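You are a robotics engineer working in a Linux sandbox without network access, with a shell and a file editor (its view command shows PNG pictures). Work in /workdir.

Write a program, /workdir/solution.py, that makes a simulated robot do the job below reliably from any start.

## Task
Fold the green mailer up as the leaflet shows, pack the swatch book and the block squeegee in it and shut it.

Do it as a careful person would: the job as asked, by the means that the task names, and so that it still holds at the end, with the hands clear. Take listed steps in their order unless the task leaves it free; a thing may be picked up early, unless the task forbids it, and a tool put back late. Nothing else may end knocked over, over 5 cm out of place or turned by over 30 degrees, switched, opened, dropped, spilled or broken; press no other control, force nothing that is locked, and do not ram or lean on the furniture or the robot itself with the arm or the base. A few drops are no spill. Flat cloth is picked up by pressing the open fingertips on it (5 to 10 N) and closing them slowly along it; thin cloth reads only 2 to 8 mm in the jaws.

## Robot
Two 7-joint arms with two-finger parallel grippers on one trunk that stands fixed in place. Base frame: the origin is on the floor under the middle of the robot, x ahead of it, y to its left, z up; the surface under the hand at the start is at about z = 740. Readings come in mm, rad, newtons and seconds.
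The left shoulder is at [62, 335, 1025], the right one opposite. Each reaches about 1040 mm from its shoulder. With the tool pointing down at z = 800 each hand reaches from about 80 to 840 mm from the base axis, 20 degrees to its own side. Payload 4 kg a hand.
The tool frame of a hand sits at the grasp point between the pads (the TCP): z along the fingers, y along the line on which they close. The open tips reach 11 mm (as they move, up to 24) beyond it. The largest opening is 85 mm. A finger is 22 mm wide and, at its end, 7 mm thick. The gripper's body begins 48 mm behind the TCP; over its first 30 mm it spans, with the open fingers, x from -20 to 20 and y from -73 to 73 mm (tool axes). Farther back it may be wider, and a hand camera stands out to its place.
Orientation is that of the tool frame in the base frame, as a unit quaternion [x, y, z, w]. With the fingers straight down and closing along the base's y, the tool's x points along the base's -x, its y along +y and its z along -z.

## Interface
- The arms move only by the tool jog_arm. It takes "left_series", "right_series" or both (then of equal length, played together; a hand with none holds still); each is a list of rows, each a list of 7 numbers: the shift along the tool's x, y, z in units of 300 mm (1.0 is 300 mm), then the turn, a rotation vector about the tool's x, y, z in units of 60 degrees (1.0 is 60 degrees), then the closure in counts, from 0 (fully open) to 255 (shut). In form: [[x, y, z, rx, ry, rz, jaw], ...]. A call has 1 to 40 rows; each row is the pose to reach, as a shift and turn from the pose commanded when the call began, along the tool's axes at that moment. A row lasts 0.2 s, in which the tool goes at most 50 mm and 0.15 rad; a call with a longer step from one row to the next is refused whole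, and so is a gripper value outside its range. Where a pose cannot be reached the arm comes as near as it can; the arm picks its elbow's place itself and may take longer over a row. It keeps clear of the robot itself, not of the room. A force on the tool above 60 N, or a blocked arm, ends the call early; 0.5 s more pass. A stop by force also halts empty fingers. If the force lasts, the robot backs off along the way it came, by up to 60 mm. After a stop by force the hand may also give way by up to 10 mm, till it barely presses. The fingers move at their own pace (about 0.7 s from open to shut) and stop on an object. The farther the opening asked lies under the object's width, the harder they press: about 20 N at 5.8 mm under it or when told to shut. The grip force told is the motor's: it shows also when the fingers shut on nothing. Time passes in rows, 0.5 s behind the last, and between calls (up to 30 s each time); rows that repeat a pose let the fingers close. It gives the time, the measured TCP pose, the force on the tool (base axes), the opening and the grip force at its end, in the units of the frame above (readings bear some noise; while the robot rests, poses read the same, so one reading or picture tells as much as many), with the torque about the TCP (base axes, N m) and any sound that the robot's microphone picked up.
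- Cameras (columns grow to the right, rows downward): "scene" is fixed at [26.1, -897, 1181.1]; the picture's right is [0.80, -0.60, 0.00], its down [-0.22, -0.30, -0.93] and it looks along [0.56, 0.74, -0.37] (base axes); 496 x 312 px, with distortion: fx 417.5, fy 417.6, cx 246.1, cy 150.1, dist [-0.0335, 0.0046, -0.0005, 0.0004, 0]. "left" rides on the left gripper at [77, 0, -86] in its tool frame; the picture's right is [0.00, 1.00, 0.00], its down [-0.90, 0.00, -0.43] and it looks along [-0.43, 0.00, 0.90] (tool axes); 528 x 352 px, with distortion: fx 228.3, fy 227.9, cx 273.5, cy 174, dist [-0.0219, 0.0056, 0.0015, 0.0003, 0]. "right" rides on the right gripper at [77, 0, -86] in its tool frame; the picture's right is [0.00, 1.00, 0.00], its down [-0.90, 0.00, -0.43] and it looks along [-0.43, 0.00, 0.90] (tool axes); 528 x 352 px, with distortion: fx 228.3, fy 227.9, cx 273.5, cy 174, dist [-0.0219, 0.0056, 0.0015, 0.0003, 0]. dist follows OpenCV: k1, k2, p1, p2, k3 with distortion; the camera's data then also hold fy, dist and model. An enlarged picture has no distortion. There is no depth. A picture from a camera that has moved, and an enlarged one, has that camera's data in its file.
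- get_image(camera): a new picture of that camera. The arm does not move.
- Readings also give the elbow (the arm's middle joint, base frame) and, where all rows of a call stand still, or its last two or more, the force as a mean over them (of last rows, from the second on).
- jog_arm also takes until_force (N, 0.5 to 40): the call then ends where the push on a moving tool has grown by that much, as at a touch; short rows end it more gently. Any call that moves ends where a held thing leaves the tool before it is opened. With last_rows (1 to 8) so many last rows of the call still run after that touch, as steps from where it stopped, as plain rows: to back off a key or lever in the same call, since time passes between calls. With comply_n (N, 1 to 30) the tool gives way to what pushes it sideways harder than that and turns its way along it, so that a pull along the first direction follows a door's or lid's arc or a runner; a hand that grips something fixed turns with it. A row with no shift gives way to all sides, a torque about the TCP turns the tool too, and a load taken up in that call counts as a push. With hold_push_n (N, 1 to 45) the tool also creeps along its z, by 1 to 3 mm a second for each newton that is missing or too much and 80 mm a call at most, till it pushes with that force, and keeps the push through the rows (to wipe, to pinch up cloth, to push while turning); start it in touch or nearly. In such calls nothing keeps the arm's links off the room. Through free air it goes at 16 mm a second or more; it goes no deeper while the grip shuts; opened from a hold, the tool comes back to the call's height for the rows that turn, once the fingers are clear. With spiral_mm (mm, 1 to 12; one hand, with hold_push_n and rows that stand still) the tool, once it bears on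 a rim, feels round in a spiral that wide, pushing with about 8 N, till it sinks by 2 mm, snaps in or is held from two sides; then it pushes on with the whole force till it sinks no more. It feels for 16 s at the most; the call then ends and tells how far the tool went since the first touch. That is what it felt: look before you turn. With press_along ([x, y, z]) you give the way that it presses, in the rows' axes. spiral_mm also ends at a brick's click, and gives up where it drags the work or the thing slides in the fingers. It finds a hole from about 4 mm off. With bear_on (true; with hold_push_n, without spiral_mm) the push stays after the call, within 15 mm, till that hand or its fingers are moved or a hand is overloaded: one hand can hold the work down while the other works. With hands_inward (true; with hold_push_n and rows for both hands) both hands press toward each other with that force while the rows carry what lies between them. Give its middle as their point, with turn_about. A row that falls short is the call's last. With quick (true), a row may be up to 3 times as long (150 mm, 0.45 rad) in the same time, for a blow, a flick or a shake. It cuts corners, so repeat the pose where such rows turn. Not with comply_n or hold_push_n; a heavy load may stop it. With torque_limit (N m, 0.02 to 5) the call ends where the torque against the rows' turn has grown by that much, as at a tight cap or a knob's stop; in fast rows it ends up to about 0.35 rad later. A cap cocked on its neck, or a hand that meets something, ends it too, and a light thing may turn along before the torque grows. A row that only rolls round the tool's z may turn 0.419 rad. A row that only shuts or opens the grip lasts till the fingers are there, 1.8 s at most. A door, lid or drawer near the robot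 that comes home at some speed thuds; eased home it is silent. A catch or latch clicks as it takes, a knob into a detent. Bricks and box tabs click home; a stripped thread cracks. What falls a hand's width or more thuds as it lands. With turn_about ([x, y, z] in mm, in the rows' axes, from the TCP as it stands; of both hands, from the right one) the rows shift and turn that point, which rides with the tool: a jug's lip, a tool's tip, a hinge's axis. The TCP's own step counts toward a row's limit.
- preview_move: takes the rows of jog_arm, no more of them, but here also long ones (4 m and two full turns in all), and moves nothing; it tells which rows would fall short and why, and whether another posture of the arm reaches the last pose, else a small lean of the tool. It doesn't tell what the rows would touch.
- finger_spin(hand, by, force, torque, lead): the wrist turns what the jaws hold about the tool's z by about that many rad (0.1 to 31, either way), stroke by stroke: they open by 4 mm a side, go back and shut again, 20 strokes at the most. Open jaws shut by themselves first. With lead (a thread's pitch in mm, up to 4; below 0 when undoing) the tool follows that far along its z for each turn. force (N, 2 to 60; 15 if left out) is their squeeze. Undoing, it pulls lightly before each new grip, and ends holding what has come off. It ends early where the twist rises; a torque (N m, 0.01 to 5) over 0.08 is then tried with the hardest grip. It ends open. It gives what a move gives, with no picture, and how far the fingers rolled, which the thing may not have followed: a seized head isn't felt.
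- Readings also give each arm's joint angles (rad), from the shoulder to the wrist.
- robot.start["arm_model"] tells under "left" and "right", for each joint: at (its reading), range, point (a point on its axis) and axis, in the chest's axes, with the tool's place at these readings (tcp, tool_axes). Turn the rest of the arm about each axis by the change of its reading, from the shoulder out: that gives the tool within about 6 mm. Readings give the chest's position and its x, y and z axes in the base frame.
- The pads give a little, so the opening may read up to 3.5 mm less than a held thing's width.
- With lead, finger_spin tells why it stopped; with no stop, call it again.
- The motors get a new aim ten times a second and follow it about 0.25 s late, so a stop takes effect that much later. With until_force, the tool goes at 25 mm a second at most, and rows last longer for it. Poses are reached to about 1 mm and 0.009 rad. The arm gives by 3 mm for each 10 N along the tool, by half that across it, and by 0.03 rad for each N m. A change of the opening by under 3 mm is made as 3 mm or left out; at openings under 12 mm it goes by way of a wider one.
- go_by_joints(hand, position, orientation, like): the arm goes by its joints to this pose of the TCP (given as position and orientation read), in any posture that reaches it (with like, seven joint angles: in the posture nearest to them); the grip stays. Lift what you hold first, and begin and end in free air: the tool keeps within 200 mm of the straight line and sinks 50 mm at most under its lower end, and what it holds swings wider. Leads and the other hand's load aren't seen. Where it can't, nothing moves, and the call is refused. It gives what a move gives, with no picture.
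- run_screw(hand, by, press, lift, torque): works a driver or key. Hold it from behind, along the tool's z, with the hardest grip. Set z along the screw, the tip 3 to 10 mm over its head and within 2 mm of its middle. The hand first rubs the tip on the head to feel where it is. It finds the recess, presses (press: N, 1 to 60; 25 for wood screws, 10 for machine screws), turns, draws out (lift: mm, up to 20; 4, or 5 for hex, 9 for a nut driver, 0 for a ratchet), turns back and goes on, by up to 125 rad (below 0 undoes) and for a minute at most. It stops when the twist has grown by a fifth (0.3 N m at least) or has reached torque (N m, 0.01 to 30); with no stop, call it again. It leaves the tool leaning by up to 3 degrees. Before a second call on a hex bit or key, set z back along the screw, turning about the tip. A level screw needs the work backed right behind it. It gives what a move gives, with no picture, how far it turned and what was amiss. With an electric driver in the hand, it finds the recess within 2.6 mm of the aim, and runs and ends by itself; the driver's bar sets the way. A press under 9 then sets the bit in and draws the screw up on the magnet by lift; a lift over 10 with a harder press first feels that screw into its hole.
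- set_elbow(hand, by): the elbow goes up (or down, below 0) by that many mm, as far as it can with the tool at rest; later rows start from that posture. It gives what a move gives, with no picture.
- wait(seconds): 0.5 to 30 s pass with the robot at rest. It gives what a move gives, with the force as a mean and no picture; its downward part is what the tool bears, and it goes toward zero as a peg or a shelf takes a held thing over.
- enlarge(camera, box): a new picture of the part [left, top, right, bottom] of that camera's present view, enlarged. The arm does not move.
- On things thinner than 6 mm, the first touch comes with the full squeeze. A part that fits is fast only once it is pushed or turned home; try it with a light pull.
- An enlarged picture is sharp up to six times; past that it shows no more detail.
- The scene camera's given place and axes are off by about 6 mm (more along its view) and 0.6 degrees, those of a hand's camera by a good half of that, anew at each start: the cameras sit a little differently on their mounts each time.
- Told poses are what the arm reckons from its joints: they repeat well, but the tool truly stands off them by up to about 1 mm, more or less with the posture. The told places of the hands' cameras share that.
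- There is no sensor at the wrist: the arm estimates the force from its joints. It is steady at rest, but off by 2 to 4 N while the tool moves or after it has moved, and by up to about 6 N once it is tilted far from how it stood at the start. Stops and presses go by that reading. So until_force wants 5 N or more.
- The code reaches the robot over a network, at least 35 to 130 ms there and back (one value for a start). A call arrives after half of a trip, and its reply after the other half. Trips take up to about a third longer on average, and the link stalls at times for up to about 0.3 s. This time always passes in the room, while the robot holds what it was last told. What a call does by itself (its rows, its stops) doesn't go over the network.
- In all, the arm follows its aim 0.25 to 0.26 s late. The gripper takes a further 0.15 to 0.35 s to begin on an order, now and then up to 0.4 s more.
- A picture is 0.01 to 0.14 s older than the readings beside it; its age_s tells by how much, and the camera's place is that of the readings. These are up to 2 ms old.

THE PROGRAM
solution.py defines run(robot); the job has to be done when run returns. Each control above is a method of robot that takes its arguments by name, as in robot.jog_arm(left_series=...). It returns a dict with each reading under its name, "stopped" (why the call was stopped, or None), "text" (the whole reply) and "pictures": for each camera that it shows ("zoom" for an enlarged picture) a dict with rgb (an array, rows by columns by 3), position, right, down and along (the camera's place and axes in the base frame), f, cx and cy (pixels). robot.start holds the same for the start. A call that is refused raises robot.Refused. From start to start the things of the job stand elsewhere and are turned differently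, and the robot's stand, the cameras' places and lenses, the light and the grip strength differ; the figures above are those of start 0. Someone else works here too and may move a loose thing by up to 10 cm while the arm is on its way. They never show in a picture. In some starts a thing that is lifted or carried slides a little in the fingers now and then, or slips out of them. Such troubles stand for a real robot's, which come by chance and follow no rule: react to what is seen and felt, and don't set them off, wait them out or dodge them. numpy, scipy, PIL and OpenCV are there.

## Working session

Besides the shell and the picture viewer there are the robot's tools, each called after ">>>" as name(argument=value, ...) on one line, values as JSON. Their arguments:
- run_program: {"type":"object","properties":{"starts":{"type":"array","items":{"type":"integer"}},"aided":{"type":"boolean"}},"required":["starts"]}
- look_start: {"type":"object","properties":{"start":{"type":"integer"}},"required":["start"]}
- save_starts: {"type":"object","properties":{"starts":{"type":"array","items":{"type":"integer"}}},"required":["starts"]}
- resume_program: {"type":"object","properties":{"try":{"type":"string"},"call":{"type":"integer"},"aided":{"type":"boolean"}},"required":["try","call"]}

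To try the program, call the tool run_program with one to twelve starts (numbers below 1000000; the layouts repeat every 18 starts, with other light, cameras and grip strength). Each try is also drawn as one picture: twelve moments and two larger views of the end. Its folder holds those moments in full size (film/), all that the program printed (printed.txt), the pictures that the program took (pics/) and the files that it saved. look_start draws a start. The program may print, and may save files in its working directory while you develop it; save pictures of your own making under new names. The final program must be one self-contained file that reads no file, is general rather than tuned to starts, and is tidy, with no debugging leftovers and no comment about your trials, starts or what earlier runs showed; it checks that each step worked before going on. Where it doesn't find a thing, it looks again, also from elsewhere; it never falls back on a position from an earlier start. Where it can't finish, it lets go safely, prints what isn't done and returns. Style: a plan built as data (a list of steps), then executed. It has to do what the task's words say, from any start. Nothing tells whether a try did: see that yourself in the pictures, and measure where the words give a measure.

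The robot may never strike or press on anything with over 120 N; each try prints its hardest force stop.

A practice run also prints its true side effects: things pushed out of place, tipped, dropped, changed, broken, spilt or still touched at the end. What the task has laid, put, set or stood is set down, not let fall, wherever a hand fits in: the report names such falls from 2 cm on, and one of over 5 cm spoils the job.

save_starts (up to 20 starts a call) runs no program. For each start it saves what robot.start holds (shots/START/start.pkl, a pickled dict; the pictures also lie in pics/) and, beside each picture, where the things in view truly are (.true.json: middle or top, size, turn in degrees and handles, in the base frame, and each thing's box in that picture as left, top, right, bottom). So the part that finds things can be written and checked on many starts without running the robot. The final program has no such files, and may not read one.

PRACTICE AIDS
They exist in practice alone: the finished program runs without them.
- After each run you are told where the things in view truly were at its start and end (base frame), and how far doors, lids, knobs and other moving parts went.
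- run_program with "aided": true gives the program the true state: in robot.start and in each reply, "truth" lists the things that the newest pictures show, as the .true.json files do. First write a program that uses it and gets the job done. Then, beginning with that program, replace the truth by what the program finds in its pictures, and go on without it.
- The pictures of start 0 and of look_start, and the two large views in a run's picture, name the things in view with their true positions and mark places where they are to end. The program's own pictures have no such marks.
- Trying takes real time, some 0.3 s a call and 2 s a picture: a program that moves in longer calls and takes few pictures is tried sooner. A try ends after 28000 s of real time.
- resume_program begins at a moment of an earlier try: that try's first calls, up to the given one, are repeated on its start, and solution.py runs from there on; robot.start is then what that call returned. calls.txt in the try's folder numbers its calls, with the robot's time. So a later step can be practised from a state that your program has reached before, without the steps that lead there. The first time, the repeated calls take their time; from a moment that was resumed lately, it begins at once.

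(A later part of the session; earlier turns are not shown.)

```bash
cd /workdir/src; cat c_vision.py
```

```text
# ---------------------------------------------------------------- seeing

MOUNT_SPREAD = vec(4, 4, 4, 0.008, 0.008, 0.008)  # how far a camera may sit off its given place (mm, rad)


class View:
    """One picture of a hand's camera, with what each pixel's colour speaks for or against."""

    def __init__(self, picture, mount):
        self.mount = mount
        self.position = vec(*picture["position"])
        self.axes = np.array([picture["right"], picture["down"], picture["along"]], float)
        self.focus = vec(picture["f"], picture.get("fy", picture["f"]))
        self.centre = vec(picture["cx"], picture["cy"])
        lens = np.diag([*self.focus, 1.0])
        lens[:2, 2] = self.centre
        rgb = cv2.undistort(np.ascontiguousarray(picture["rgb"]), lens, vec(*picture.get("dist", [0] * 5)))
        rgb = cv2.GaussianBlur(np.float32(rgb), (0, 0), 0.7)
        self.greenness = rgb[..., 1] - rgb[..., 0]
        self.evidence = self.read_colours(rgb)

    @staticmethod
    def read_colours(rgb):
        red, green, blue = np.log(rgb + 10).transpose(2, 0, 1)
        warmth = red - blue
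        card = (green - red > 0.13) & (green - blue > 0.05) & (warmth < 0.2) & (rgb[..., 1] - rgb[..., 0] > 7)
        warm = (warmth > 0.35) & (red - green > 0.08) & (green - blue > 0.15)
        wood_warmth, wood_redness, wood_level = (
            np.median(layer[warm]) if warm.any() else np.inf for layer in (warmth, red - green, green))
        orange = warm * np.clip((red - green - wood_redness - 0.04) / 0.12, -0.5, 1)
        wood = warm & (orange < 1) & (warmth > wood_warmth - 0.22)
        pale = (green > wood_level) & (red - green < 0.13) & (green - blue > -0.15) & ~card & ~wood
        bluish = (blue - green > 0.25) & (blue - red > 0.35)
        card, wood, pale, orange, bluish = (
            cv2.GaussianBlur(np.float32(layer), (0, 0), 1.0) for layer in (card, wood, pale, orange, bluish))
        return {"card": card - wood - 0.5 * pale, "table": card + wood, "pale": pale, "wood": wood,
                "book": pale - wood - card, "beside book": 0.3 * (wood + card) - 2 * pale,
                "block": 0.6 * orange - card - bluish, "blade": 2 * bluish - 0.6, "in view": np.ones_like(card)}

    def camera(self):
        """The camera's true place and axes: the given ones, set right by its mount's error."""
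        return self.position + self.mount[:3] @ self.axes, cv2.Rodrigues(self.mount[3:])[0] @ self.axes

    def project(self, points):
        position, axes = self.camera()
        seen = (points - position) @ axes.T
        return seen[..., :2] / np.maximum(seen[..., 2:], 1) * self.focus + self.centre

    def sample(self, kind, points):
        """The evidence of this kind where the points appear; 0 outside the picture."""
        return pick(self.evidence[kind], self.project(points))

    def silhouette(self, frames):
        """The pixels that a mailer with these panel frames would cover."""
        mask = np.zeros(self.greenness.shape, np.uint8)
        for panel, axes, origin in zip(PANELS.values(), *frames):
            face = np.sign((self.camera()[0] - origin) @ axes[:, 2]) * CARD / 2
            pixels = self.project(panel.outline @ axes[:, :2].T + face * axes[:, 2] + origin)
            cv2.fillPoly(mask, [np.int32(np.clip(pixels, -4000, 4000) * 8)], 1, shift=3)
        return mask


def pick(image, pixels):
    """The image's values at rows of pixels, between pixels too."""
    pixels = np.float32(np.clip(np.atleast_3d(pixels.T).T, -9, 9999))
    return np.vstack([cv2.remap(image, part, None, cv2.INTER_LINEAR)
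                      for part in np.array_split(pixels, len(pixels) // 30000 + 1)])


def search(views, looks, around, span, step):
    """The place (x, y, yaw) within a span that the pictures speak for most, and the share that does."""
    best, span, step = vec(*around), vec(*span), vec(*step)
    for _ in range(4):
        places = best + grid(*(np.arange(-(s // d), s // d + 1) * d for s, d in zip(span, step)))
        scores = np.hstack([
            [sum(view.sample(kind, placed(points, part)).sum(1) for kind, points in looks.items())
             for view in views]
            for part in np.array_split(places, len(places) // 3000 + 1)])
        winner = scores.sum(0).argmax()
        best, span, step = places[winner], step * 1.01, step / 3
    return best, scores[:, winner].max() / sum(len(points) for points in looks.values())


def match_rim(view, box, reach):
    """Pairs the points of the mailer's outline with the green's edge, up to `reach` pixels away."""
    frames = box.frames()
    axes, origins = (part[RIM_PANEL] for part in frames)
    facing = np.sign(((view.camera()[0] - origins) * axes[:, :, 2]).sum(1))
    points = RIM_POINT + np.outer(facing * CARD / 2, Z)
    pixels, ahead = (view.project(np.einsum("nij,nj->ni", axes, p) + origins) for p in (points, points + RIM_WAY))
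    normals = (ahead - pixels) @ [[0, 1], [-1, 0]]
    normals /= np.linalg.norm(normals, axis=1, keepdims=True) + 1e-9
    mask = np.float32(view.silhouette(frames))
    sides = pick(mask, pixels[:, None] + normals[:, None] * vec(-3, 3)[:, None])
    normals *= np.sign(sides[:, :1] - sides[:, 1:])
    offsets = np.arange(-reach - 3, reach + 3.1, 0.5)
    lines = pixels[:, None] + normals[:, None] * offsets[:, None]
    greenness, card = pick(view.greenness, lines), pick(view.evidence["card"], lines)
    fall = (card[:, :-12] > 0.6) * (card[:, 12:] < -0.3) * (greenness[:, 4:-8] - greenness[:, 8:-4])
    rows, steepest = np.arange(len(fall)), fall.argmax(1)
    window = steepest[:, None] + np.arange(13)
    profile = np.maximum(greenness[rows[:, None], window], 0)
    level = np.maximum(profile[:, :3].mean(1, keepdims=True), 1)
    found = offsets[steepest] + 0.5 * np.minimum(profile / level, 1).sum(1) - 0.25
    good = (abs(sides[:, 0] - sides[:, 1]) > 0.9) & (fall[rows, steepest] > 6)
    return RIM_PANEL[good], points[good], normals[good], ((pixels * normals).sum(1) + found)[good]


def fit_outline(views, box, mounts=()):
    """Fits the mailer's place and folded creases, and the mounts given, to the green's edge."""
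    names = list(box.angles)
    start = np.hstack([box.place, [box.angles[name] for name in names], *mounts])
    prior = np.hstack([start[:3 + len(names)], np.zeros(6 * len(mounts))])
    spread = np.hstack([[30, 30, 10], np.full(len(names), 3.0), *[MOUNT_SPREAD] * len(mounts)])

    def unpack(values):
        for mount, part in zip(mounts, values[3 + len(names):].reshape(-1, 6)):
            mount[:] = part
        return Mailer(values[:3], zip(names, values[3:]))

    def misses(values):
        axes, origins = unpack(values).frames()
        return np.hstack([
            (view.project(np.einsum("nij,nj->ni", axes[panels], points) + origins[panels]) * normals).sum(1) - found
            for view, (panels, points, normals, found) in zip(views, matches)])

    values = start
    for reach in (9, 6, 4, 3, 2, 2):
        matches = [match_rim(view, unpack(values), reach) for view in views]
        for _ in range(2):
            miss = misses(values)
            slopes = np.array([(misses(values + nudge) - miss) * 100 for nudge in np.diag(spread / 100)]).T
            weighted = slopes.T / (1 + (miss * 3 / reach) ** 2)
            values = values - spread * np.linalg.solve(weighted @ slopes + np.eye(len(values)),
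                                                       weighted @ miss + (values - prior) / spread)
    miss = misses(values)
    return unpack(values), int((abs(miss) < 1.2).sum())


def coverage(views, box):
    """How much green, less bare table, a mailer like this would cover."""
    frames = box.frames()
    return sum((view.evidence["card"] * view.silhouette(frames)).sum() for view in views)


def scan_creases(views, box, names):
    """Tries each named crease at all angles and keeps the best, or the expected one where all look alike."""
    expected = box
    for name in list(names) * 2:
        trials = [box.bent({name: angle}) for angle in expected.angle(name) + np.arange(-132, 100, 6)
                  if -50 < angle < 115]
        box = max(trials, key=lambda t: coverage(views, t) - 1.5 * abs(t.angle(name) - expected.angle(name)))
    return box


def misfit(views, box):
    """The share by which the green in and around the mailer's silhouette differs from it."""
    frames, wrong, area = box.frames(), 0, 1
    for view in views:
        mask, card = view.silhouette(frames), view.evidence["card"]
        near = cv2.dilate(mask, np.ones((25, 25), np.uint8))
        wrong += (view.evidence["wood"] * mask).sum() + (card > 0.5)[near > mask].sum()
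        area += (card > 0.5)[mask > 0].sum()
    return wrong / area


def find_item(views, item, around, span, floor=0.0):
    """The item's place (x, y, yaw) within a span, lying at this height, or None."""
    looks = {kind: points + floor * Z for kind, points in item.looks.items()}
    place, share = search(views, looks, (*around[:2], 0), (*span, 90 if item is BOOK else 180), (12, 12, 15))
    return place if share > 0.35 else None


def table_limits(views, box, book):
    """The x of the table's front edge, and the points where something pale stands on it behind the mailer."""
    xs, ys = np.arange(120, 1000, 4.0), np.arange(-320, 321, 8.0)
    points = grid(xs, ys, [TABLE]).reshape(len(xs), len(ys), 3)
    table, pale, seen = (np.max([view.sample(kind, points) for view in views], 0) > 0.6
                         for kind in ("table", "pale", "in view"))
    edge = xs[(xs < box.place[0]) & (table.sum(1) < 0.6 * seen.sum(1))].max(initial=xs[0]) + 4
    on_book = (abs((points[..., :2] - book[:2]) @ turn(Z, book[2])[:2, :2]) < vec(85, 45)).all(-1)
    blocked = np.uint8(pale & ~table & ~on_book & (points[..., 0] > box.place[0]))
    return edge, points[cv2.morphologyEx(blocked, cv2.MORPH_OPEN, np.ones((2, 3), np.uint8)) > 0][:, :2]
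```

```bash
cd /workdir/src; cat d_arms.py f_plan.py z_dev.py x_try.py
```

```text
# ---------------------------------------------------------------- moving

ROW_TIME, ROW_TURN, CALL_ROWS, CALL_TURN = 0.2, 0.14, 40, 2.8


def turn_between(a, b):
    """The rotation vector from one pose to another, in the first one's axes."""
    return Rotation.from_matrix(a.axes.T @ b.axes).as_rotvec()


class Arms:
    """Turns paths of poses into jog_arm calls, and keeps track of what was commanded and heard."""

    def __init__(self, robot):
        self.robot, self.reply, self.clicks = robot, robot.start, 0
        self.pose = {side: self.measured(side) for side in SIDES}

    def reading(self, side, name):
        return np.array(self.reply[f"{HAND[side]}_{name}"], float)

    def measured(self, side):
        return Pose(self.reading(side, "position"), Rotation.from_quat(self.reading(side, "orientation")).as_matrix(),
                    min(OPEN, self.opening(side)))

    def opening(self, side):
        return float(self.reading(side, "gripper_width"))

    def start_anew(self, side):
        """Takes the measured pose for the commanded one, as the robot does after a stop."""
        self.pose[side] = opened(self.measured(side), self.pose[side].width)

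    def in_rows(self, goals, speed):
        rows, now = [], self.pose
        for goal in goals:
            turns = {side: turn_between(now[side], pose) for side, pose in goal.items()}
            shifts = {side: pose.position - now[side].position for side, pose in goal.items()}
            count = max(max(np.linalg.norm(shifts[side]) / (speed * ROW_TIME), np.linalg.norm(turns[side]) / ROW_TURN)
                        for side in goal)
            for share in np.linspace(0, 1, max(1, int(np.ceil(count - 1e-6))) + 1)[1:]:
                rows.append({side: Pose(now[side].position + share * shifts[side],
                                        now[side].axes @ cv2.Rodrigues(share * turns[side])[0], pose.width)
                             for side, pose in goal.items()})
            now = goal
        return rows

    def play(self, rows, options):
        """Makes one call of as many rows as it can take; gives their number."""
        series = {side: [] for side in rows[0]}
        for row in rows[:CALL_ROWS]:
            turns = {side: turn_between(self.pose[side], pose) for side, pose in row.items()}
            if max(map(np.linalg.norm, turns.values())) > CALL_TURN:
                break
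            for side, pose in row.items():
                shift = (pose.position - self.pose[side].position) @ self.pose[side].axes
                closure = np.clip(255 * (1 - pose.width / OPEN), 0, 255)
                series[side].append([*map(float, (*shift / 300, *turns[side] / np.radians(60), closure))])
        self.reply = self.robot.jog_arm(**{f"{HAND[side]}_series": part for side, part in series.items()}, **options)
        self.clicks += sum(line.count("click") for line in self.reply["text"].splitlines() if "heard" in line)
        return len(next(iter(series.values())))

    def move(self, paths, speed=200, pause=0, dwell=0, touch=None, carrying=False):
        """Takes the hands through their paths ({side: poses}) in step; tells whether a touch ended the move.

        They rest for `pause` rows at each pose and `dwell` more at the last; `touch` is a force that ends it.
        """
        goals = [{side: path[min(i, len(path) - 1)] for side, path in paths.items()}
                 for i in range(max(map(len, paths.values()))) for _ in range(1 + pause)]
        rows = self.in_rows(goals + goals[-1:] * dwell, speed)
        while rows:
            played = self.play(rows, {"until_force": touch} if touch else {})
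            stop = self.reply["stopped"]
            early = re.search(r"row (\d+)", stop) if stop else re.search(r"out of reach.*?row (\d+)", self.reply["text"])
            played = int(early.group(1)) if early else played
            self.pose.update(rows[played - 1])
            rows = rows[played:]
            if stop or early:
                for side in paths:
                    self.start_anew(side)
                if stop and "left the tool" in stop:
                    if carrying:
                        raise Fault("the load slipped out of the fingers")
                elif stop and touch:
                    return True
                elif stop:
                    raise Fault(stop)
                rows = self.in_rows(rows[:1], speed) + rows[1:]
                if not rows and any(np.linalg.norm(self.pose[side].position - path[-1].position) > 15
                                    for side, path in paths.items()):
                    raise Fault("a hand did not reach its goal")
        return False

    def one(self, side, *poses, **how):
        return self.move({side: poses}, **how)

    def both(self, pose_for, **how):
        return self.move({side: [pose_for(side)] for side in SIDES}, **how)

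    def jaws(self, side, width, dwell=3):
        self.one(side, opened(self.pose[side], width), dwell=dwell)

    def pinch_card(self, side, dwell=3):
        self.jaws(side, SHUT, dwell)
        if not 1 < self.opening(side) < 7:
            raise Fault(f"the {HAND[side]} hand missed the card")

    def by_joints(self, side, pose, like):
        self.reply = self.robot.go_by_joints(
            hand=HAND[side], position=pose.position.tolist(),
            orientation=Rotation.from_matrix(pose.axes).as_quat().tolist(), like=like)
        self.start_anew(side)

    def check_commanded(self):
        """In free air, makes sure that the pose kept as commanded is the one that the hand is in."""
        for side in SIDES:
            pose, measured = self.pose[side], self.measured(side)
            if (np.linalg.norm(pose.position - measured.position) > 2.5
                    or np.linalg.norm(turn_between(pose, measured)) > 0.02):
                self.start_anew(side)


class Job:
    """The arms, the cameras' mounts and all that is known of the things."""

    def __init__(self, robot):
        self.robot, self.arms = robot, Arms(robot)
        self.mounts = {side: np.zeros(6) for side in SIDES}
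        self.box = None
        self.places = {}  # of the items, by name
        self.middle = 475.0  # the x at which the hands work

    def views(self, sides=SIDES):
        return [View(self.robot.get_image(camera=HAND[side])["pictures"][HAND[side]], self.mounts[side])
                for side in sides]

    def station(self, side, out, height, lean, camera=None, ahead=0):
        """An open hand's pose over the table, out to its own side and leaning that way."""
        return tips_at(vec(self.middle + ahead, -side * out, TABLE + height),
                       aim(-90 * side, lean, 90 * side if camera is None else camera), OPEN)

    def views_from(self, *station, **more):
        self.arms.both(lambda side: self.station(side, *station, **more), dwell=1)
        self.arms.check_commanded()
        return self.views()

    def stand_by(self):
        """Takes both hands clear of the mailer and gives their pictures of it."""
        return self.views_from(235, 200, 55)

    def overview(self):
        """Pictures of the whole table top."""
        return self.views_from(330, 330, 0) + self.views_from(200, 330, 25)

    def look(self, expected):
        """Measures the mailer anew; the creases named may be far from the angles expected of them."""
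        box, views = self.box.bent(expected), self.stand_by()
        for attempt in range(3):
            if attempt == 2:
                views = views + self.views_from(200, 330, 25) + self.stand_by()
            if attempt:
                box = box.moved(search(views, {"card": box.surface(22)}, box.place, (160, 160, 100), (16, 16, 10))[0])
            seen, matched = fit_outline(views, scan_creases(views, box, list(PANELS)[1:] if attempt else expected))
            if matched > 40 and misfit(views, seen) < 0.09:
                self.box = seen
                return views
        raise Fault("the mailer is not seen in a shape that is known")

    def let_go(self):
        """Sets down what is carried, opens the fingers a little and draws the hands back along them, then up."""
        arms = self.arms
        for side in SIDES:
            height = arms.pose[side].position[2] - TABLE
            try:
                if arms.pose[side].width == SHUT and arms.opening(side) > 30:
                    arms.one(side, shifted(arms.pose[side], (23 - height) * Z), touch=8)
                if height < 200:
                    arms.jaws(side, min(OPEN, arms.opening(side) + (7 if arms.opening(side) > 30 else 20)))
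                    back = shifted(arms.pose[side], -100 * arms.pose[side].axes[:, 2])
                    arms.one(side, back, shifted(back, vec(0, -side * 60, 80)), speed=100)
            except (Fault, self.robot.Refused) as fault:
                print(f"the {HAND[side]} hand was held up while letting go: {fault}")


# ---------------------------------------------------------------- the plan

# folds: for each crease that a step moves, the angle expected of it and the least and most that will do
# check: a further look, which gives what is amiss or None
Step = namedtuple("Step", "name action arguments folds check", defaults=((), None, None))
ATTEMPTS = 3


def on_side(side, names, angles):
    return {f"{HAND[side]} {name}": angles for name in names}


PLAN = [
    Step("take up the working posture", take_posture),
    Step("lay the blank out", lay_out),
    Step("calibrate the cameras", calibrate),
    Step("raise the front wall", raise_front_wall, (),
         {"front wall": (87, 75, 105), **{f"{hand} front ear": (-30, -60, 110) for hand in HAND.values()}}),
    Step("raise the back wall", raise_back_wall, (),
         {"back wall": (92, 84, 105), "lid": (1, -20, 20), "flap": (3, -30, 60),
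          **{f"{hand} back ear": (-35, -60, 110) for hand in HAND.values()}}),
    Step("turn the mailer's front to the robot", turn_to_front),
    *(Step(f"fold the {HAND[side]} ears in", fold_ears, (side,),
           on_side(side, ("front ear", "back ear"), (89, 70, 110))) for side in (LEFT, RIGHT)),
    *(Step(f"roll the {HAND[side]} side wall in", roll_side_wall, (side,),
           {**on_side(side, ("outer wall",), (90, 82, 100)),
            **on_side(side, ("wall top", "inner wall"), (90, 60, 120))}) for side in (RIGHT, LEFT)),
    Step("bend the lid back", open_lid, (), {"back wall": (89, 80, 100), "lid": (-35, -60, -22)}),
    *(Step(f"pack the {item.name}", pack, (item,), {}, check_packed) for item in ITEMS),
    Step("fold the flap", fold_flap, (), {"lid": (-17, -40, 10), "flap": (67, 50, 100)}),
    Step("fold the wings", fold_wings, (),
         {"lid": (-17, -40, 10), **{f"{hand} wing": (94, 76, 115) for hand in HAND.values()}}),
    Step("shut the lid", shut_lid, (), {"lid": (90, 85, 100), "flap": (88, 70, 110)}),
]


def attempt(job, step):
    """Carries a step out once and looks at what came of it; gives what is amiss, or None."""
    amiss = None
    try:
        step.action(job, *step.arguments)
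    except (Fault, job.robot.Refused) as fault:
        amiss = str(fault)
        job.let_go()
    if step.folds is not None:
        job.look({name: expected for name, (expected, _, _) in step.folds.items()})
        for name, (_, least, most) in step.folds.items():
            if not least <= job.box.angle(name) <= most:
                amiss = amiss or f"the {name} stands at {job.box.angle(name):.0f} degrees"
    return step.check(job, *step.arguments) if step.check else amiss


def carry_out(job, step):
    for _ in range(ATTEMPTS):
        amiss = attempt(job, step)
        if amiss is None:
            return
        print(f"{step.name}: {amiss}")
    raise Fault(f"it failed {ATTEMPTS} times")


def run(robot):
    job = Job(robot)
    for number, step in enumerate(PLAN):
        try:
            carry_out(job, step)
        except (Fault, robot.Refused) as fault:
            job.let_go()
            print(f"Gave up: {fault}. Not done:", "; ".join(rest.name for rest in PLAN[number:]))
            return
    print("The mailer is folded, packed and shut.")


# ================= dev only
import json, time, traceback
np.set_printoptions(precision=1, suppress=True, linewidth=220)
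class Spy:
    def __init__(s, r): s.r, s.n, s.truth, s.start, s.Refused, s.clock = r, 0, {}, r.start, r.Refused, 0; s.note(r.start); s.peak = 0
    def note(s, rep):
        for t in rep.get('truth', []): s.truth[t['name'].replace('green mailer ', '')] = t
        s.clock = rep.get('clock', s.clock)
    def __getattr__(s, name):
        def call(**k):
            rep = getattr(s.r, name)(**k); s.n += 1; s.note(rep)
            if name in ('jog_arm', 'go_by_joints'):
                s.peak = max([s.peak] + [np.linalg.norm(rep[h + '_wrist_force']) for h in ('left', 'right')])
                fn = [f.name for f in traceback.extract_stack() if f.name not in ('move', 'one', 'both', 'play', 'call')][-1]
                ex = [l[:150] for l in rep['text'].split('\n') if 'heard' in l or 'out of reach' in l]
                if rep['stopped'] or ex: print('   ', s.n, fn, (rep['stopped'] or '')[:75], *ex)
                LOG.write(f"{s.n} {fn} t={s.clock} " + ' | '.join(f"{h[0]} {np.array(rep[h+'_position'])} F{np.array(rep[h+'_wrist_force'])} w{rep[h+'_gripper_width']} q{np.round(rep[h+'_joint angles'],2).tolist()}" for h in ('left', 'right')) + '\n'); LOG.flush()
            return rep
        return call
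LOG = open('log.txt', 'w')
short = lambda n: ''.join(w[0] for w in n.split())
_attempt, _fit, _misfit, _find = attempt, fit_outline, misfit, find_item
last = {}
def fit_outline(*a):
    r = _fit(*a); last['n'] = r[1]; return r
def misfit(*a):
    last['m'] = _misfit(*a); last.setdefault('ms', []).append(round(float(last['m']), 3)); return last['m']
def find_item(views, item, *a):
    p = _find(views, item, *a); t = SPY.truth.get(item.name)
    if t: LOG.write(f"item {item.name} {p} true {t['centre']} {t['yaw']} tilt {t['tilt']}\n")
    return p
def attempt(job, step):
    SPY.peak = 0; last.clear(); amiss = 'x'
    try:
        amiss = _attempt(job, step); return amiss
    finally:
        T, o = SPY.truth, ''
        if job.box is not None:
            t = T.get('green mailer')
            o = f"{job.box.place}" + (f" e{job.box.place - vec(*t['centre'][:2], t['yaw'])}" if t else '') + f" n{last.get('n')} m{last.get('ms', [0])[-3:]} {last.get('b', '')}"
            for n in PANELS:
                tn = T.get('tuck flap' if n == 'flap' else n.replace('wing', 'lid wing'), {}).get('now')
                a = job.box.angle(n)
                if n in (step.folds or {}) or (tn is not None and abs(tn - a) > 12 and 'wall top' not in n and 'inner' not in n): o += f" {short(n)}={a:.0f}" + (f"/{tn:.0f}" if tn is not None else '')
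            LOG.write('STATE ' + json.dumps(dict(step=PLAN.index(step), call=SPY.n + BASE, ok=amiss is None, place=job.box.place.tolist(), angles={k: float(v) for k, v in job.box.angles.items()}, middle=float(job.middle), places={k: list(map(float, v)) for k, v in job.places.items()}, mounts={k: v.tolist() for k, v in job.mounts.items()})) + '\n'); LOG.flush()
        print(f"[{SPY.n + BASE}] {SPY.clock:.0f}s {PLAN.index(step)} {step.action.__name__} F{SPY.peak:.0f} {o}", *([job.mounts[s] * [1, 1, 1, 57.3, 57.3, 57.3] for s in SIDES] if step.action is calibrate else []))
_find_blank = find_blank
def find_blank(job):
    r = _find_blank(job); last.setdefault('b', []).append(np.round([*job.box.at(HUB)[:2], job.box.place[2]]).astype(int).tolist()); return r
BASE, STATE, STOP = 0, None, 99
def run(robot):
    global SPY, BASE
    SPY = Spy(robot); job = Job(SPY); first = 0
    if STATE:
        job.box = Mailer(STATE['place'], STATE['angles']); job.middle = STATE['middle']; BASE = STATE['call']
        job.places = {k: vec(*v) for k, v in STATE['places'].items()}
        for k, v in STATE['mounts'].items(): job.mounts[int(k)][:] = v
        first = STATE['step'] + STATE['ok']
    for number, step in list(enumerate(PLAN))[first:STOP + 1]:
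        try: carry_out(job, step)
        except (Fault, robot.Refused) as fault:
            job.let_go(); print(f"Gave up: {fault}. at", step.name); return
    print("DONE")
def snap(job, tag, P=(0, 0, 50), half=150, side=None, only=None):
    if not hasattr(job, 'scene'): job.scene = SPY.get_image(camera='scene')['pictures']['scene']
    c = job.scene; d = job.box.at(P) - c['position']; z = d @ c['along']
    u = c['cx'] + c['f'] * (d @ c['right']) / z; v = c['cy'] + c['f'] * (d @ c['down']) / z; k = half * c['f'] / z
    SPY.enlarge(camera='scene', box=[int(max(0, u - k)), int(max(0, v - k * .63)), int(min(496, u + k)), int(min(312, v + k * .63))])
    T, M, a = SPY.truth, turn(Z, job.box.place[2]), job.arms
    o = ' '.join(f"{short(n)}={t['now']:.0f}" for n, t in sorted(T.items()) if 'now' in t and abs(t['now']) > .6 and (only is None or short(n) in only.split()))
    m = T.get('green mailer')
    print(SPY.n + BASE, tag, *([f"F{a.reading(side, 'wrist_force') @ M} e{(a.measured(side).position - a.pose[side].position) @ M} w{a.opening(side)}"] if side else []), o, m['centre'][:2], m['yaw'], m['tilt'] or '')
def trial(job, spin, depth, speed, width=SHUT, cam=0, **kw):
    yaw = wrap(job.box.place[2]); hub = job.box.at(HUB)[:2]; goal = vec(515, 0)
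    spots = FINGER_SPOTS @ turn(Z, yaw + spin / 2).T
    leftward = spots[:, 1] / np.linalg.norm(spots, axis=1)
    spot = {LEFT: spots[leftward.argmax()], RIGHT: spots[leftward.argmin()]}
    stroke = [(hub, -spin / 2)] + [(goal, a * spin) for a in np.linspace(-0.5, 0.5, 11)]
    def fingers(stops, height):
        return {side: [tips_at(vec(*point, TABLE + height) + turn(Z, angle) @ spot[side],
                               aim(0, 0, 180 - (20 + cam) * side + angle), width) for point, angle in stops] for side in SIDES}
    F = lambda: [job.arms.reading(s, 'wrist_force') for s in (LEFT, RIGHT)]
    job.arms.move(fingers(stroke[:1], 25))
    job.arms.move(fingers(stroke[:1], depth), speed=60, dwell=1); f0 = F()
    job.arms.move(fingers(stroke[:2], depth), speed=speed, dwell=1)
    snap(job, 'slid', only='')
    job.arms.move(fingers(stroke[2:], depth), speed=speed, dwell=1); f1 = F()
    job.arms.move(fingers(stroke[-1:], 25), speed=100)
    snap(job, 'turned', only=''); t = SPY.truth['green mailer']; job.box = Mailer((*t['centre'][:2], t['yaw']))
    print('  ==', spin, depth, speed, width, cam, 'gain', wrap(t['yaw'] - yaw), 'hub', job.box.at(HUB)[:2] - goal, f0, f1)
def test(job):
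    job.box = Mailer((528, -46, -3))
    trial(job, -50, -2, 40); trial(job, 50, -2, 40)
    trial(job, -50, -6, 100); trial(job, 50, -6, 100)
    trial(job, -50, -6, 40); trial(job, 50, -6, 40)
    trial(job, -50, -3, 60, SHUT, 70); trial(job, 50, -3, 60, SHUT, 70)
PLAN[:] = [Step('t', test)]
```

```bash
cd /workdir/src; sed -n 1,330p e_steps.py
```

```text
# ---------------------------------------------------------------- the items

GRIP_HEIGHT = 6  # of the fingertips over an item's underside


def item_grip(item, place, height, width):
    """The hand over an item, camera turned inward, with the tips at a height once they are on the item."""
    camera = 105 * item.side + wrap(place[2] - 105 * item.side, 180)
    return opened(tips_at(vec(*place[:2], TABLE + height), aim(0, 0, camera), item.width), width)


def pick_up(job, item):
    """Goes over the item, looks again until it lies under the hand, and takes it; gives its place."""
    arms, side, place = job.arms, item.side, job.places[item.name]
    for _ in range(4):
        arms.one(side, item_grip(item, place, 120, OPEN), dwell=1)
        seen = find_item(job.views([side]), item, place, (150, 150))
        if seen is None:
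            arms.one(side, job.station(side, 300, 250, 0))
            find_items(job, job.overview(), [item])
            place = job.places[item.name]
            continue
        steady = np.linalg.norm(seen[:2] - place[:2]) < 25 and abs(wrap(seen[2] - place[2], 180)) < 25
        job.places[item.name] = place = seen
        if steady:
            arms.one(side, item_grip(item, place, 45, OPEN))
            if not arms.one(side, item_grip(item, place, GRIP_HEIGHT, OPEN), touch=12):
                arms.jaws(side, SHUT)
                if abs(arms.opening(side) - item.width) < 4:
                    return place
            arms.jaws(side, OPEN)
    raise Fault(f"the {item.name} could not be taken")


def carry(job, item, *stops):
    """Carries the item by way of (place, height of its underside), making sure that it is still held."""
    job.arms.one(item.side, *(item_grip(item, place, height + GRIP_HEIGHT, SHUT) for place, height in stops),
                 speed=150, carrying=True)
    if abs(job.arms.opening(item.side) - item.width) > 5:
        raise Fault(f"the {item.name} slipped out of the fingers")


def set_down(job, item, place, floor, width):
    """Lowers the item until it rests, opens the fingers to a width and lifts them out."""
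    arms, side = job.arms, item.side
    arms.one(side, item_grip(item, place, floor + GRIP_HEIGHT - 0.5, SHUT), touch=8)
    arms.jaws(side, width)
    arms.one(side, item_grip(item, place, 130, width), speed=120, dwell=1)


def find_items(job, views, items):
    for item in items:
        place = find_item(views, item, (job.middle + 30, 0), (330, 640))
        if place is None:
            elsewhere = job.views_from(330, 300, 0, camera=180) + job.views_from(330, 300, 0, ahead=120)
            place = find_item(elsewhere, item, (job.middle + 30, 0), (330, 640))
        if place is None:
            raise Fault(f"the {item.name} is not to be seen")
        job.places[item.name] = place


def pack(job, item):
    """Carries an item over its own end of the mailer and lays it on what is in there."""
    inside, outside = ((*job.box.at((u, 0.5, 0))[:2], job.box.place[2]) for u in (0, item.side * 240))
    place = pick_up(job, item)
    carry(job, item, (place, 20), ((*place[:2], inside[2]), 20), (outside, 20), (outside, 78), (inside, 78))
    carry(job, item, (inside, item.floor + 22))
    set_down(job, item, inside, item.floor, item.width + 6.5)


def check_packed(job, item):
    """Looks into the mailer: the item has to lie in it, clear of where the flap and wings go."""
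    box = job.box
    job.arms.one(item.side, item_grip(item, box.place, 130, OPEN), dwell=1)
    place = find_item(job.views([item.side]), item, box.place, (50, 50), item.floor)
    job.arms.one(item.side, job.station(item.side, 235, 200, 55))
    if place is None:
        return f"the {item.name} is not in the mailer"
    corners = placed(grid([-item.length / 2, item.length / 2], [-item.width / 2, item.width / 2], [0]), place)
    if (abs((corners - box.at((0, 0, 0))) @ turn(Z, box.place[2]))[:, :2] > vec(78, 47)).any():
        return f"the {item.name} lies askew in the mailer"
    return None


# ---------------------------------------------------------------- laying the blank out

POSTURE = [-0.3, 0.55, -0.9, 1.5, 0.45, 1.35, 1.0]  # leaves the wrists room to turn the cameras inward


def take_posture(job):
    for side in SIDES:
        job.arms.by_joints(side, job.station(side, 330, 330, 0), POSTURE)


def find_blank(job):
    views = job.overview()
    for _ in range(2):
        blank = Mailer((0, 0, 0))
        place, _ = search(views, {"card": blank.surface(30)}, (job.middle, 0, 0), (280, 400, 180), (20, 20, 10))
        blank, matched = fit_outline(views, blank.moved(place))
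        if matched > 80 and misfit(views, blank) < 0.12:
            job.box = blank
            return views
        views = job.stand_by() + job.views_from(200, 330, 0, camera=180)
    raise Fault("the flat mailer is not to be seen")


def plan_route(job, views):
    """Chooses where to work, between the table's edge and the leaflet; gives the way there for the blank's middle."""
    edge, leaflet = table_limits(views, job.box, job.places[BOOK.name])

    def farthest(y):
        room = (BLANK_RADIUS + 12) ** 2 - (leaflet[:, 1] - y) ** 2
        return (leaflet[room > 0, 0] - np.sqrt(room[room > 0])).min(initial=600)

    job.middle = min(farthest(0), max(475, edge + 212))
    x, y, _ = job.box.at(HUB)
    lane = min(x, job.middle, *map(farthest, np.linspace(0, y, 6)))
    return np.array([(x, y), (lane, y), (lane, 0), (job.middle, 0)])


def clearance(job, item, places, route):
    """How far an item at each place would be from where the blank and low fingers will pass."""
    outline = placed(border(item.length, item.width, 0), places)[..., :2]
    path = np.vstack([np.linspace(a, b, 8) for a, b in zip(route, route[1:])])
    swept = np.linalg.norm(outline[..., None, :] - path, axis=-1).min(-1) - BLANK_RADIUS - 12
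    worked = np.linalg.norm(outline - route[-1], axis=-1) - 300
    reached = (abs(outline - vec(box_x(job), 0)) - vec(170, 342)).max(-1)
    return np.minimum.reduce([swept, worked, reached]).min(-1)


def put_aside(job, item, views, route):
    """Moves an item to the nearest free spot of the table that is out of the way."""
    old = job.places[item.name]
    spots = grid(np.arange(job.middle - 150, job.middle + 220, 12), -item.side * np.arange(300, 540, 12), [0])
    ground = placed(grid(np.linspace(-1, 1, 9) * (item.length / 2 + 25), np.linspace(-42, 42, 7), [0]), spots)
    free = np.max([view.sample("table", ground) for view in views], 0) > 0.5
    free |= (abs((ground[..., :2] - old[:2]) @ turn(Z, old[2])[:2, :2]) < vec(item.length, item.width) / 2 + 25).all(-1)
    spots = spots[(free.mean(1) > 0.96) & (clearance(job, item, spots, route) > 15)]
    if not len(spots):
        raise Fault(f"there is no free spot for the {item.name}")
    spot = spots[np.linalg.norm(spots[:, :2] - old[:2], axis=1).argmin()]
    carry(job, item, (pick_up(job, item), 12), (spot, 12))
    set_down(job, item, spot, 0, OPEN)
    job.arms.one(item.side, job.station(item.side, 330, 250, 0))


# Fingertips slip on the big panels when they turn the blank, so they press on the small ones far from its middle.
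FINGER_SPOTS = np.array([(side * u, v, 0) for u, v in ((195, 20), (118, -88), (75, -102), (110, 182), (52, 258))
                         for side in SIDES]) - HUB


def slide_blank(job, route):
    """Presses a fingertip of each hand on the blank, slides it along the route and turns its lid toward the left."""
    yaw = wrap(job.box.place[2])
    spin = np.clip(-yaw, -62, 62)
    spots = FINGER_SPOTS @ turn(Z, yaw + spin / 2).T
    leftward = spots[:, 1] / np.linalg.norm(spots, axis=1)
    spot = {LEFT: spots[leftward.argmax()], RIGHT: spots[leftward.argmin()]}
    stroke = [(point, -spin / 2) for point in route] + [(route[-1], a * spin) for a in np.linspace(-0.4, 0.5, 10)]

    def fingers(stops, height):
        return {side: [tips_at(vec(*point, TABLE + height) + turn(Z, angle) @ spot[side],
                               aim(0, 0, 180 - 20 * side + angle)) for point, angle in stops] for side in SIDES}

    job.arms.move(fingers(stroke[:1], 25))
    job.arms.move(fingers(stroke[:1], -2), speed=60, dwell=1)
    job.arms.move(fingers(stroke, -2), speed=100, dwell=1)
    job.arms.move(fingers(stroke[-1:], 25), speed=100)
    job.arms.both(lambda side: job.station(side, 260, 200, 0))


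def lay_out(job):
    """Clears the items out of the way and brings the blank to the middle, lid to the left."""
    for _ in range(10):
        views = find_blank(job)
        find_items(job, views, ITEMS)
        route = plan_route(job, views)
        in_the_way = [item for item in ITEMS if clearance(job, item, [job.places[item.name]], route)[0] < 0]
        if in_the_way:
            for item in in_the_way:
                put_aside(job, item, views, route)
        elif (abs(route[0] - route[-1]) > vec(12, 20)).any() or abs(wrap(job.box.place[2])) > 5:
            slide_blank(job, route)
        else:
            return
    raise Fault("the blank does not come to lie in the middle")


def calibrate(job):
    """Finds how each camera sits on its hand, from views of the blank with the hands turned different ways."""
    views = (job.views_from(140, 230, 0, camera=180, ahead=-30) + job.views_from(170, 300, 25)
             + job.views_from(140, 230, 0, camera=0, ahead=30) + job.stand_by())
    box, matched = fit_outline(views, job.box.moved((*job.box.place[:2], wrap(job.box.place[2]))),
                               list(job.mounts.values()))
    if matched < 300 or misfit(views, box) > 0.06:
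        for mount in job.mounts.values():
            mount[:] = 0
        raise Fault("the views of the blank do not agree")
    job.box = box


# ---------------------------------------------------------------- front and back walls

UPRIGHT = aim(0, 0, 180)


def lift_edge(job, side, u, hinge, length):
    """Raises a flat panel with a fingertip that pushes on its free edge, toward the hinge and up."""
    def finger(angle, radius):
        cos, sin = cos_sin(angle)
        return job.box.tips((u, hinge + np.sign(hinge) * (radius * cos + 5.5), radius * sin - (angle == 0)), UPRIGHT)

    job.arms.one(side, finger(0, length - 8), speed=40, dwell=1)
    job.arms.one(side, *(finger(angle, length - 8 + angle * 0.04) for angle in range(4, 69, 4)))
    job.arms.one(side, finger(68, length + 15), finger(41, length + 30))


def fold_wall_over(job, side, u, lean, sink):
    """Pushes the wall on this hand's side far over and presses it till it sinks, so that it springs back upright."""
    arms, axes = job.arms, aim(-90 * side, lean, 180)

    def finger(angle):
        cos, sin = cos_sin(angle)
        edge = -side * 5.5 * np.clip((angle - 127.5) / 12.5, -1, 1)
        return job.box.tips((u, -side * (56.5 + 48 * cos + 2 * sin), 1.5 + 48 * sin - 2 * cos), axes, SHUT, (0, edge))

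    arms.one(side, *map(finger, range(38, 151, 8)))
    depth, over = 8, finger(150)
    for _ in range(10):
        arms.one(side, shifted(over, -depth * Z), speed=30, dwell=5)
        missing = sink - (over.position - arms.measured(side).position)[2]
        if missing < 0.7:
            break
        if arms.reading(side, "wrist_force")[2] > 32:
            arms.one(side, over, speed=40)
        else:
            depth += np.clip(2 * missing, 2, 6)
    arms.one(side, over, *map(finger, range(144, 70, -6)), speed=40)


def raise_front_wall(job):
    arms, box, leaning = job.arms, job.box, aim(-90, 40, 180)

    def holder(z):
        return box.lowest_tip((25, 28, z), aim(90, 45, -90), OPEN)

    lifter = [box.tips((25, -130, z), UPRIGHT) for z in (120, 10, -1)]
    arms.move({RIGHT: lifter[:1], LEFT: [holder(120)]})
    arms.move({RIGHT: lifter[1:], LEFT: [holder(10), holder(-11)]}, dwell=1)
    if box.angle("front wall") < 20:
        lift_edge(job, RIGHT, 25, -56.5, 60)
    arms.one(RIGHT, *(box.lowest_tip((25, v, z), leaning) for v, z in ((-135, 25), (-120, 5), (-105, 8))))
    fold_wall_over(job, RIGHT, 25, 40, 8)
    arms.one(RIGHT, box.tips((25, -110, 100), leaning))
    arms.one(LEFT, holder(120))


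def raise_back_wall(job):
    """Lifts the flap's edge, swings flap, lid and back wall up by it, then folds the wall over."""
    arms, box, leaning = job.arms, job.box, aim(90, 42, 180)

    def on_lid(z):
        return box.lowest_tip((0, 165, z), aim(-90, 42, 90), OPEN)

    def on_side_panel(z):
        return box.tips((-190, 0, z), aim(180, 8, 180), OPEN)

    def on_flap(wall, lid, flap, width=SHUT, radius=30):
        v, z = vec(56.5, 1.5) + sum(length * vec(*cos_sin(angle)) for length, angle in
                                    ((61.2, wall), (LID_LENGTH, wall + lid), (radius, flap)))
        return box.tips((0, v, z), aim(90, 90 - flap, 180), width)

    lying = box.angle("back wall") < 35
    if lying and box.angle("flap") < 25:
        arms.move({LEFT: [box.tips((0, 295, z), UPRIGHT) for z in (120, 10, -1)],
                   RIGHT: [on_lid(z) for z in (130, 10, -11)]}, dwell=1)
        lift_edge(job, LEFT, 0, 227.2, 54)
        arms.one(RIGHT, on_lid(110))
    arms.one(RIGHT, *map(on_side_panel, (110, 10, -8)))
    if lying:
        arms.one(LEFT, on_flap(0, 0, 40, 36, 75), on_flap(0, 0, 40, 36), dwell=1)
        arms.pinch_card(LEFT, 4)
        arms.one(LEFT, *(on_flap(angle, 8, min(100, 38 + angle * 0.62)) for angle in range(4, 121, 8)), dwell=2)
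        arms.one(LEFT, *(on_flap(angle, 0, min(100, 38 + angle * 0.62)) for angle in range(116, 58, -8)),
                 on_flap(58, 0, 72))
        arms.jaws(LEFT, 30)
        arms.one(LEFT, on_flap(58, 0, 72, 30, 75))
    arms.one(LEFT, box.lowest_tip((-20, 250, 190), leaning), box.lowest_tip((-20, 190, 30), leaning))
    fold_wall_over(job, LEFT, -20, 42, 13)
    arms.one(LEFT, box.tips((-20, 150, 60), leaning), box.tips((-20, 240, 160), leaning))
    arms.one(RIGHT, on_side_panel(130), box.tips((-150, -170, 160), UPRIGHT, OPEN))


# ---------------------------------------------------------------- ears and side walls

def box_x(job):
    """The x at which the mailer stands once its front faces the robot."""
    return min(job.middle, 475)


def wall_grip(box, side, width=SHUT, back=0, lean=32, roll=0):
    """The hand on the front wall; with roll, the mailer is tipped about the edge at this hand's end."""
    axes = turn(X, 1) @ from_side(side, lean)
    tipping, edge = turn(Y, side * roll), vec(side * 93.3, 0, 0)
    return box.tips(edge + tipping @ (vec(side * 38, -57, 31.5) - back * axes[:, 2] - edge), tipping @ axes, width)


def beside(box, side, width=48):
    return box.tips((side * 230, -50, 130), from_side(side, 45), width)


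def take_wall(job, side, lean=32):
    job.arms.one(side, *(wall_grip(job.box, side, 30, back, lean) for back in (120, 0)))
    job.arms.pinch_card(side)


def release_wall(job, side, lean=32):
    job.arms.jaws(side, 30, 2)
    job.arms.one(side, wall_grip(job.box, side, 30, 120, lean))


def turn_to_front(job):
    """Turns the mailer by its front wall until that faces the robot, one end toward each hand."""
    job.middle = box_x(job)
    goal = vec(job.middle, 0, -90)
    take_wall(job, RIGHT, 0)
    job.arms.one(RIGHT, *(wall_grip(job.box.moved(place), RIGHT, lean=0)
                          for place in np.linspace(job.box.place, goal, 19)[1:]), dwell=1)
    job.box = job.box.moved(goal)
```

```bash
cd /workdir/src; sed -n 330,700p e_steps.py
```

```text
    job.box = job.box.moved(goal)
    release_wall(job, RIGHT, 0)
    job.look({})
    if (abs(job.box.place - goal) > vec(25, 25, 6)).any():
        raise Fault("the mailer did not follow the hand")


def fold_tab_over(job, side, jaws_at):
    """Sweeps an ear or a wing round with one finger and pinches it flat onto its panel, so that it will stay square.

    jaws_at(out, inward, width) is the pose with that finger at a place off the hinge.
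    """
    arms = job.arms
    arms.one(side, jaws_at(75, -48, 48), jaws_at(32, -48, 48))
    sweep = ((32, -10), (31, 8), (24, 18), (14, 25), (3, 27), (-10, 26), (-22, 24))
    arms.one(side, *(jaws_at(*place, 48) for place in sweep), speed=100)
    arms.one(side, jaws_at(-22, 1.5, SHUT), dwell=5)
    if not 4.4 < arms.opening(side) < 9:
        raise Fault(f"the {HAND[side]} hand does not feel two layers of card")


def release_tab(job, side, jaws_at):
    job.arms.one(side, jaws_at(-22, 14, 15), jaws_at(-20, 23, 24), pause=2)
    job.arms.one(side, jaws_at(20, 24, 24), speed=60)
    job.arms.one(side, jaws_at(75, 24, 24))


def fold_ears(job, side):
    take_wall(job, -side)
    job.arms.one(side, beside(job.box, side))
    for name, end in (("front ear", -1), ("back ear", 1)):
        def jaws_at(out, inward, width):
            place = side * (89.9 + out), end * (57 - inward + width / 2), 33.5
            return job.box.tips(place, from_side(side, 70), width)

        if job.box.angle(f"{HAND[side]} {name}") < 70:
            fold_tab_over(job, side, jaws_at)
            release_tab(job, side, jaws_at)
    job.arms.one(side, beside(job.box, side))
    release_wall(job, -side)


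# The outer finger's u and z, the hand's lean and its opening.  The dip at a lean of 62 creases the wall's top
# before its inner part, so that the tabs come down low enough to find their slots.
ROLLING = ((175, 38, 55, 42), (160, 40, 55, 42), (136, 50, 55, 42), (115, 52, 58, 42), (104, 50, 60, 42),
           (96, 45, 62, 40), (96, 25, 62, 40), (96, 20, 62, 40), (96, 20, 62, 40), (96, 26, 55, 42), (96, 34, 40, 42),
           (96, 38, 25, 42), (95.5, 38, 10, 42), (95.5, 36, 0, 42), (95.5, 30, 0, 36), (95.5, 22, 0, 30),
           (95.5, 15, 0, 25))


def roll_side_wall(job, side):
    """Raises the outer wall, rolls the inner one over the ears and presses its tabs into their slots."""
    arms, box = job.arms, job.box

    def tips(u, z, lean, width=SHUT, v=0):
        return box.tips((side * u, v, z), aim(90 - 90 * side, lean, -90), width)

    def outer_finger(u, z, lean, width):
        cos, sin = cos_sin(lean)
        return tips(u - width / 2 * cos, z + width / 2 * sin, lean, width)

    take_wall(job, -side)
    clicks, outer = arms.clicks, box.angle(f"{HAND[side]} outer wall")
    if outer < 80:
        arms.one(side, tips(250, 100, 45))
        if outer < 25:
            arms.move({side: [tips(240, 8, 48)], -side: [wall_grip(box, -side, roll=6)]}, dwell=1)
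            arms.one(side, tips(205, 8, 48))
            arms.move({side: [tips(200, 20, 48), tips(185, 45, 50), tips(165, 66, 55)],
                       -side: [wall_grip(box, -side)]}, dwell=1)
        arms.one(side, *(outer_finger(*stage) for stage in ROLLING), speed=100, pause=1, dwell=2)
        arms.one(side, outer_finger(95.5, 15, 0, 19), dwell=3)
        arms.one(side, tips(90.5, 17, 0), tips(90, 20, 0), pause=2)
        arms.one(side, tips(90, 20, 0, 14), tips(88, 20, 0, 24), tips(88, 78, 0, 24), pause=3)
    else:
        arms.one(side, tips(110, 130, 0))
    for v in (0, -20, 15):
        if arms.clicks < clicks + 2:
            arms.one(side, tips(86, 74, 0, v=v), dwell=3)
            arms.one(side, tips(86, 52, 0, v=v), speed=40, dwell=3)
            arms.one(side, tips(86, 74, 0, v=v))
    arms.one(side, tips(86, 110, 0), tips(200, 170, 20, v=-20))
    release_wall(job, -side)
    if arms.clicks == clicks and outer < 80:
        raise Fault("the tabs were not heard to click")


# ---------------------------------------------------------------- the lid

def along_lid(angle):
    """The directions along a panel that leans at this angle, and across it toward its inner face."""
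    cos, sin = cos_sin(angle)
    return vec(0, cos, sin), vec(0, -sin, cos)


def lid_slope(box):
    return box.angle("back wall") + box.angle("lid")


def lid_jaws(box, side, slope, u, inward=0, width=SHUT):
    """The hand at its own end of the lid, jaws across the card."""
    along, across = along_lid(slope)
    return box.tips(LID_HINGE + side * u * X + 62 * along + inward * across,
                    turn(X, slope - 90) @ from_side(side, 75), width)


def take_lid(job):
    slope = lid_slope(job.box)
    job.arms.one(LEFT, *(lid_jaws(job.box, LEFT, slope, u, width=50) for u in (180, 69)))
    job.arms.pinch_card(LEFT)
    return slope


def swing_lid(job, start, end):
    job.arms.one(LEFT, *(lid_jaws(job.box, LEFT, slope, 69) for slope in np.linspace(start, end, 12)), dwell=2)


def release_lid(job, slope):
    job.arms.jaws(LEFT, 40, 2)
    job.arms.one(LEFT, lid_jaws(job.box, LEFT, slope, 180, width=40))


def open_lid(job):
    """Bends the lid far back, so that it stays out of the way while the items go in."""
    take_wall(job, RIGHT)
    swing_lid(job, take_lid(job), 15)
    swing_lid(job, 15, 53)
    release_lid(job, 53)
    release_wall(job, RIGHT)


def fold_flap(job):
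    """Folds the flap only part of the way: what it springs back will hold the lid shut."""
    along, across = along_lid(85)

    def finger(angle, radius=42, back=0):
        cos, sin = cos_sin(angle)
        clear = 1.5 * cos + 11 * np.clip((90 - angle) / 20, -1, 1) + back
        return job.box.tips(LID_HINGE + 10 * X + (LID_LENGTH + radius * cos + 1.5 * sin) * along
                            + (radius * sin - clear) * across, aim(0, 0, -90))

    swing_lid(job, take_lid(job), 85)
    job.arms.one(RIGHT, job.box.tips((150, 60, 260), aim(0, 0, -90)), finger(0, 90, 30), finger(0, 42, 30))
    job.arms.one(RIGHT, *map(finger, range(0, 129, 8)), speed=100, dwell=5)
    job.arms.one(RIGHT, *(finger(angle, 46) for angle in range(128, 60, -12)), finger(50, 90),
                 job.box.tips((170, 0, 250), aim(0, 0, -90)))
    swing_lid(job, 85, 74)
    release_lid(job, 74)


def fold_wings(job):
    """The lid gives way unless it is held: each hand holds it while the other folds its wing."""
    def jaws_of(side):
        return lambda out, inward, width: lid_jaws(job.box, side, slope, 82 + out, inward - width / 2, width)

    slope = take_lid(job)
    fold_tab_over(job, RIGHT, jaws_of(RIGHT))
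    release_lid(job, slope)
    fold_tab_over(job, LEFT, jaws_of(LEFT))
    job.arms.one(RIGHT, jaws_of(RIGHT)(-22, 14, 15), dwell=2)
    release_tab(job, LEFT, jaws_of(LEFT))
    job.arms.one(LEFT, beside(job.box, LEFT))
    take_wall(job, LEFT)
    release_tab(job, RIGHT, jaws_of(RIGHT))
    release_wall(job, LEFT)


def shut_lid(job):
    """One hand bears on a side wall; the other draws the lid forward and steers the flap in between its fingers."""
    arms, box = job.arms, job.box
    upright = from_side(LEFT, 0)

    def holder(z, out=0):
        return box.tips((89.5 + out, 0, 64 + z), from_side(RIGHT, 85), 60, (-11, 0))

    def hook(slope):
        along, _ = along_lid(slope)
        z = min(152, (LID_HINGE + LID_LENGTH * along)[2] - 17) if slope > 90 else 152
        radius = LID_LENGTH if slope < 90 else (z - LID_HINGE[2]) / along[2]
        return box.tips((-10, LID_HINGE[1] + radius * along[1] + 1.5 - OPEN / 2, z), upright, OPEN)

    def fork(slope, flap, flap_radius=35, tilt=None, width=None):
        (along, across), (down_flap, across_flap) = along_lid(slope), along_lid(slope + flap)
        crease = LID_HINGE + LID_LENGTH * along
        on_lid, on_flap = crease - 20 * along - 1.5 * across, crease + flap_radius * down_flap - 1.5 * across_flap
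        if tilt is None:
            tilt = min(115, np.degrees(np.arctan2(*(on_flap - on_lid)[:0:-1])) % 360 - 90)
            up, forward = along_lid(tilt)
            on_lid = on_lid - along * ((on_lid - on_flap) @ up) / (along @ up)
            width = (on_flap - on_lid) @ forward
        return box.tips(on_lid + along_lid(tilt)[1] * width / 2 - 10 * X, turn(X, tilt - 90) @ upright, width)

    slope = lid_slope(box)
    first = hook(min(slope - 11, 140))
    arms.move({LEFT: [box.tips((-180, 40, 260), upright, OPEN), shifted(first, 70 * Z)],
               RIGHT: [holder(25, 60), holder(12)]})
    arms.one(RIGHT, holder(-9), speed=60, dwell=2)
    if slope < 155:
        arms.one(LEFT, first, speed=80)
        if slope < 119:
            arms.one(LEFT, *map(hook, np.linspace(slope + 2, 118, 6)), fork(119, 68, tilt=66, width=OPEN),
                     *(fork(angle, 68, tilt=66, width=50) for angle in (120, 120, 121)), speed=80, pause=1)
        tucking = ((124, 68), (125, 78), (127, 88), (130, 98), (135, 106), (142, 112), (149, 112), (154, 112),
                   (158, 110, 33), (162, 106, 28))
        arms.one(LEFT, *(fork(max(angle, min(slope + 2, 142)), *rest) for angle, *rest in tucking), speed=80, pause=1)
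        arms.one(LEFT, *(box.tips((-10, v, z), upright, 66) for v, z in ((-28, 78), (-30, 58))), speed=40, dwell=2)
        arms.one(LEFT, box.tips((-10, -30, 110), upright, 66), speed=60)
    arms.one(LEFT, box.tips((-10, -38, 120), upright), dwell=3)
    arms.one(LEFT, box.tips((-10, -38, 58), upright), speed=40, dwell=3)
    arms.one(LEFT, box.tips((-10, -38, 160), upright), speed=80)
    arms.one(RIGHT, holder(20), holder(40, 70))
```

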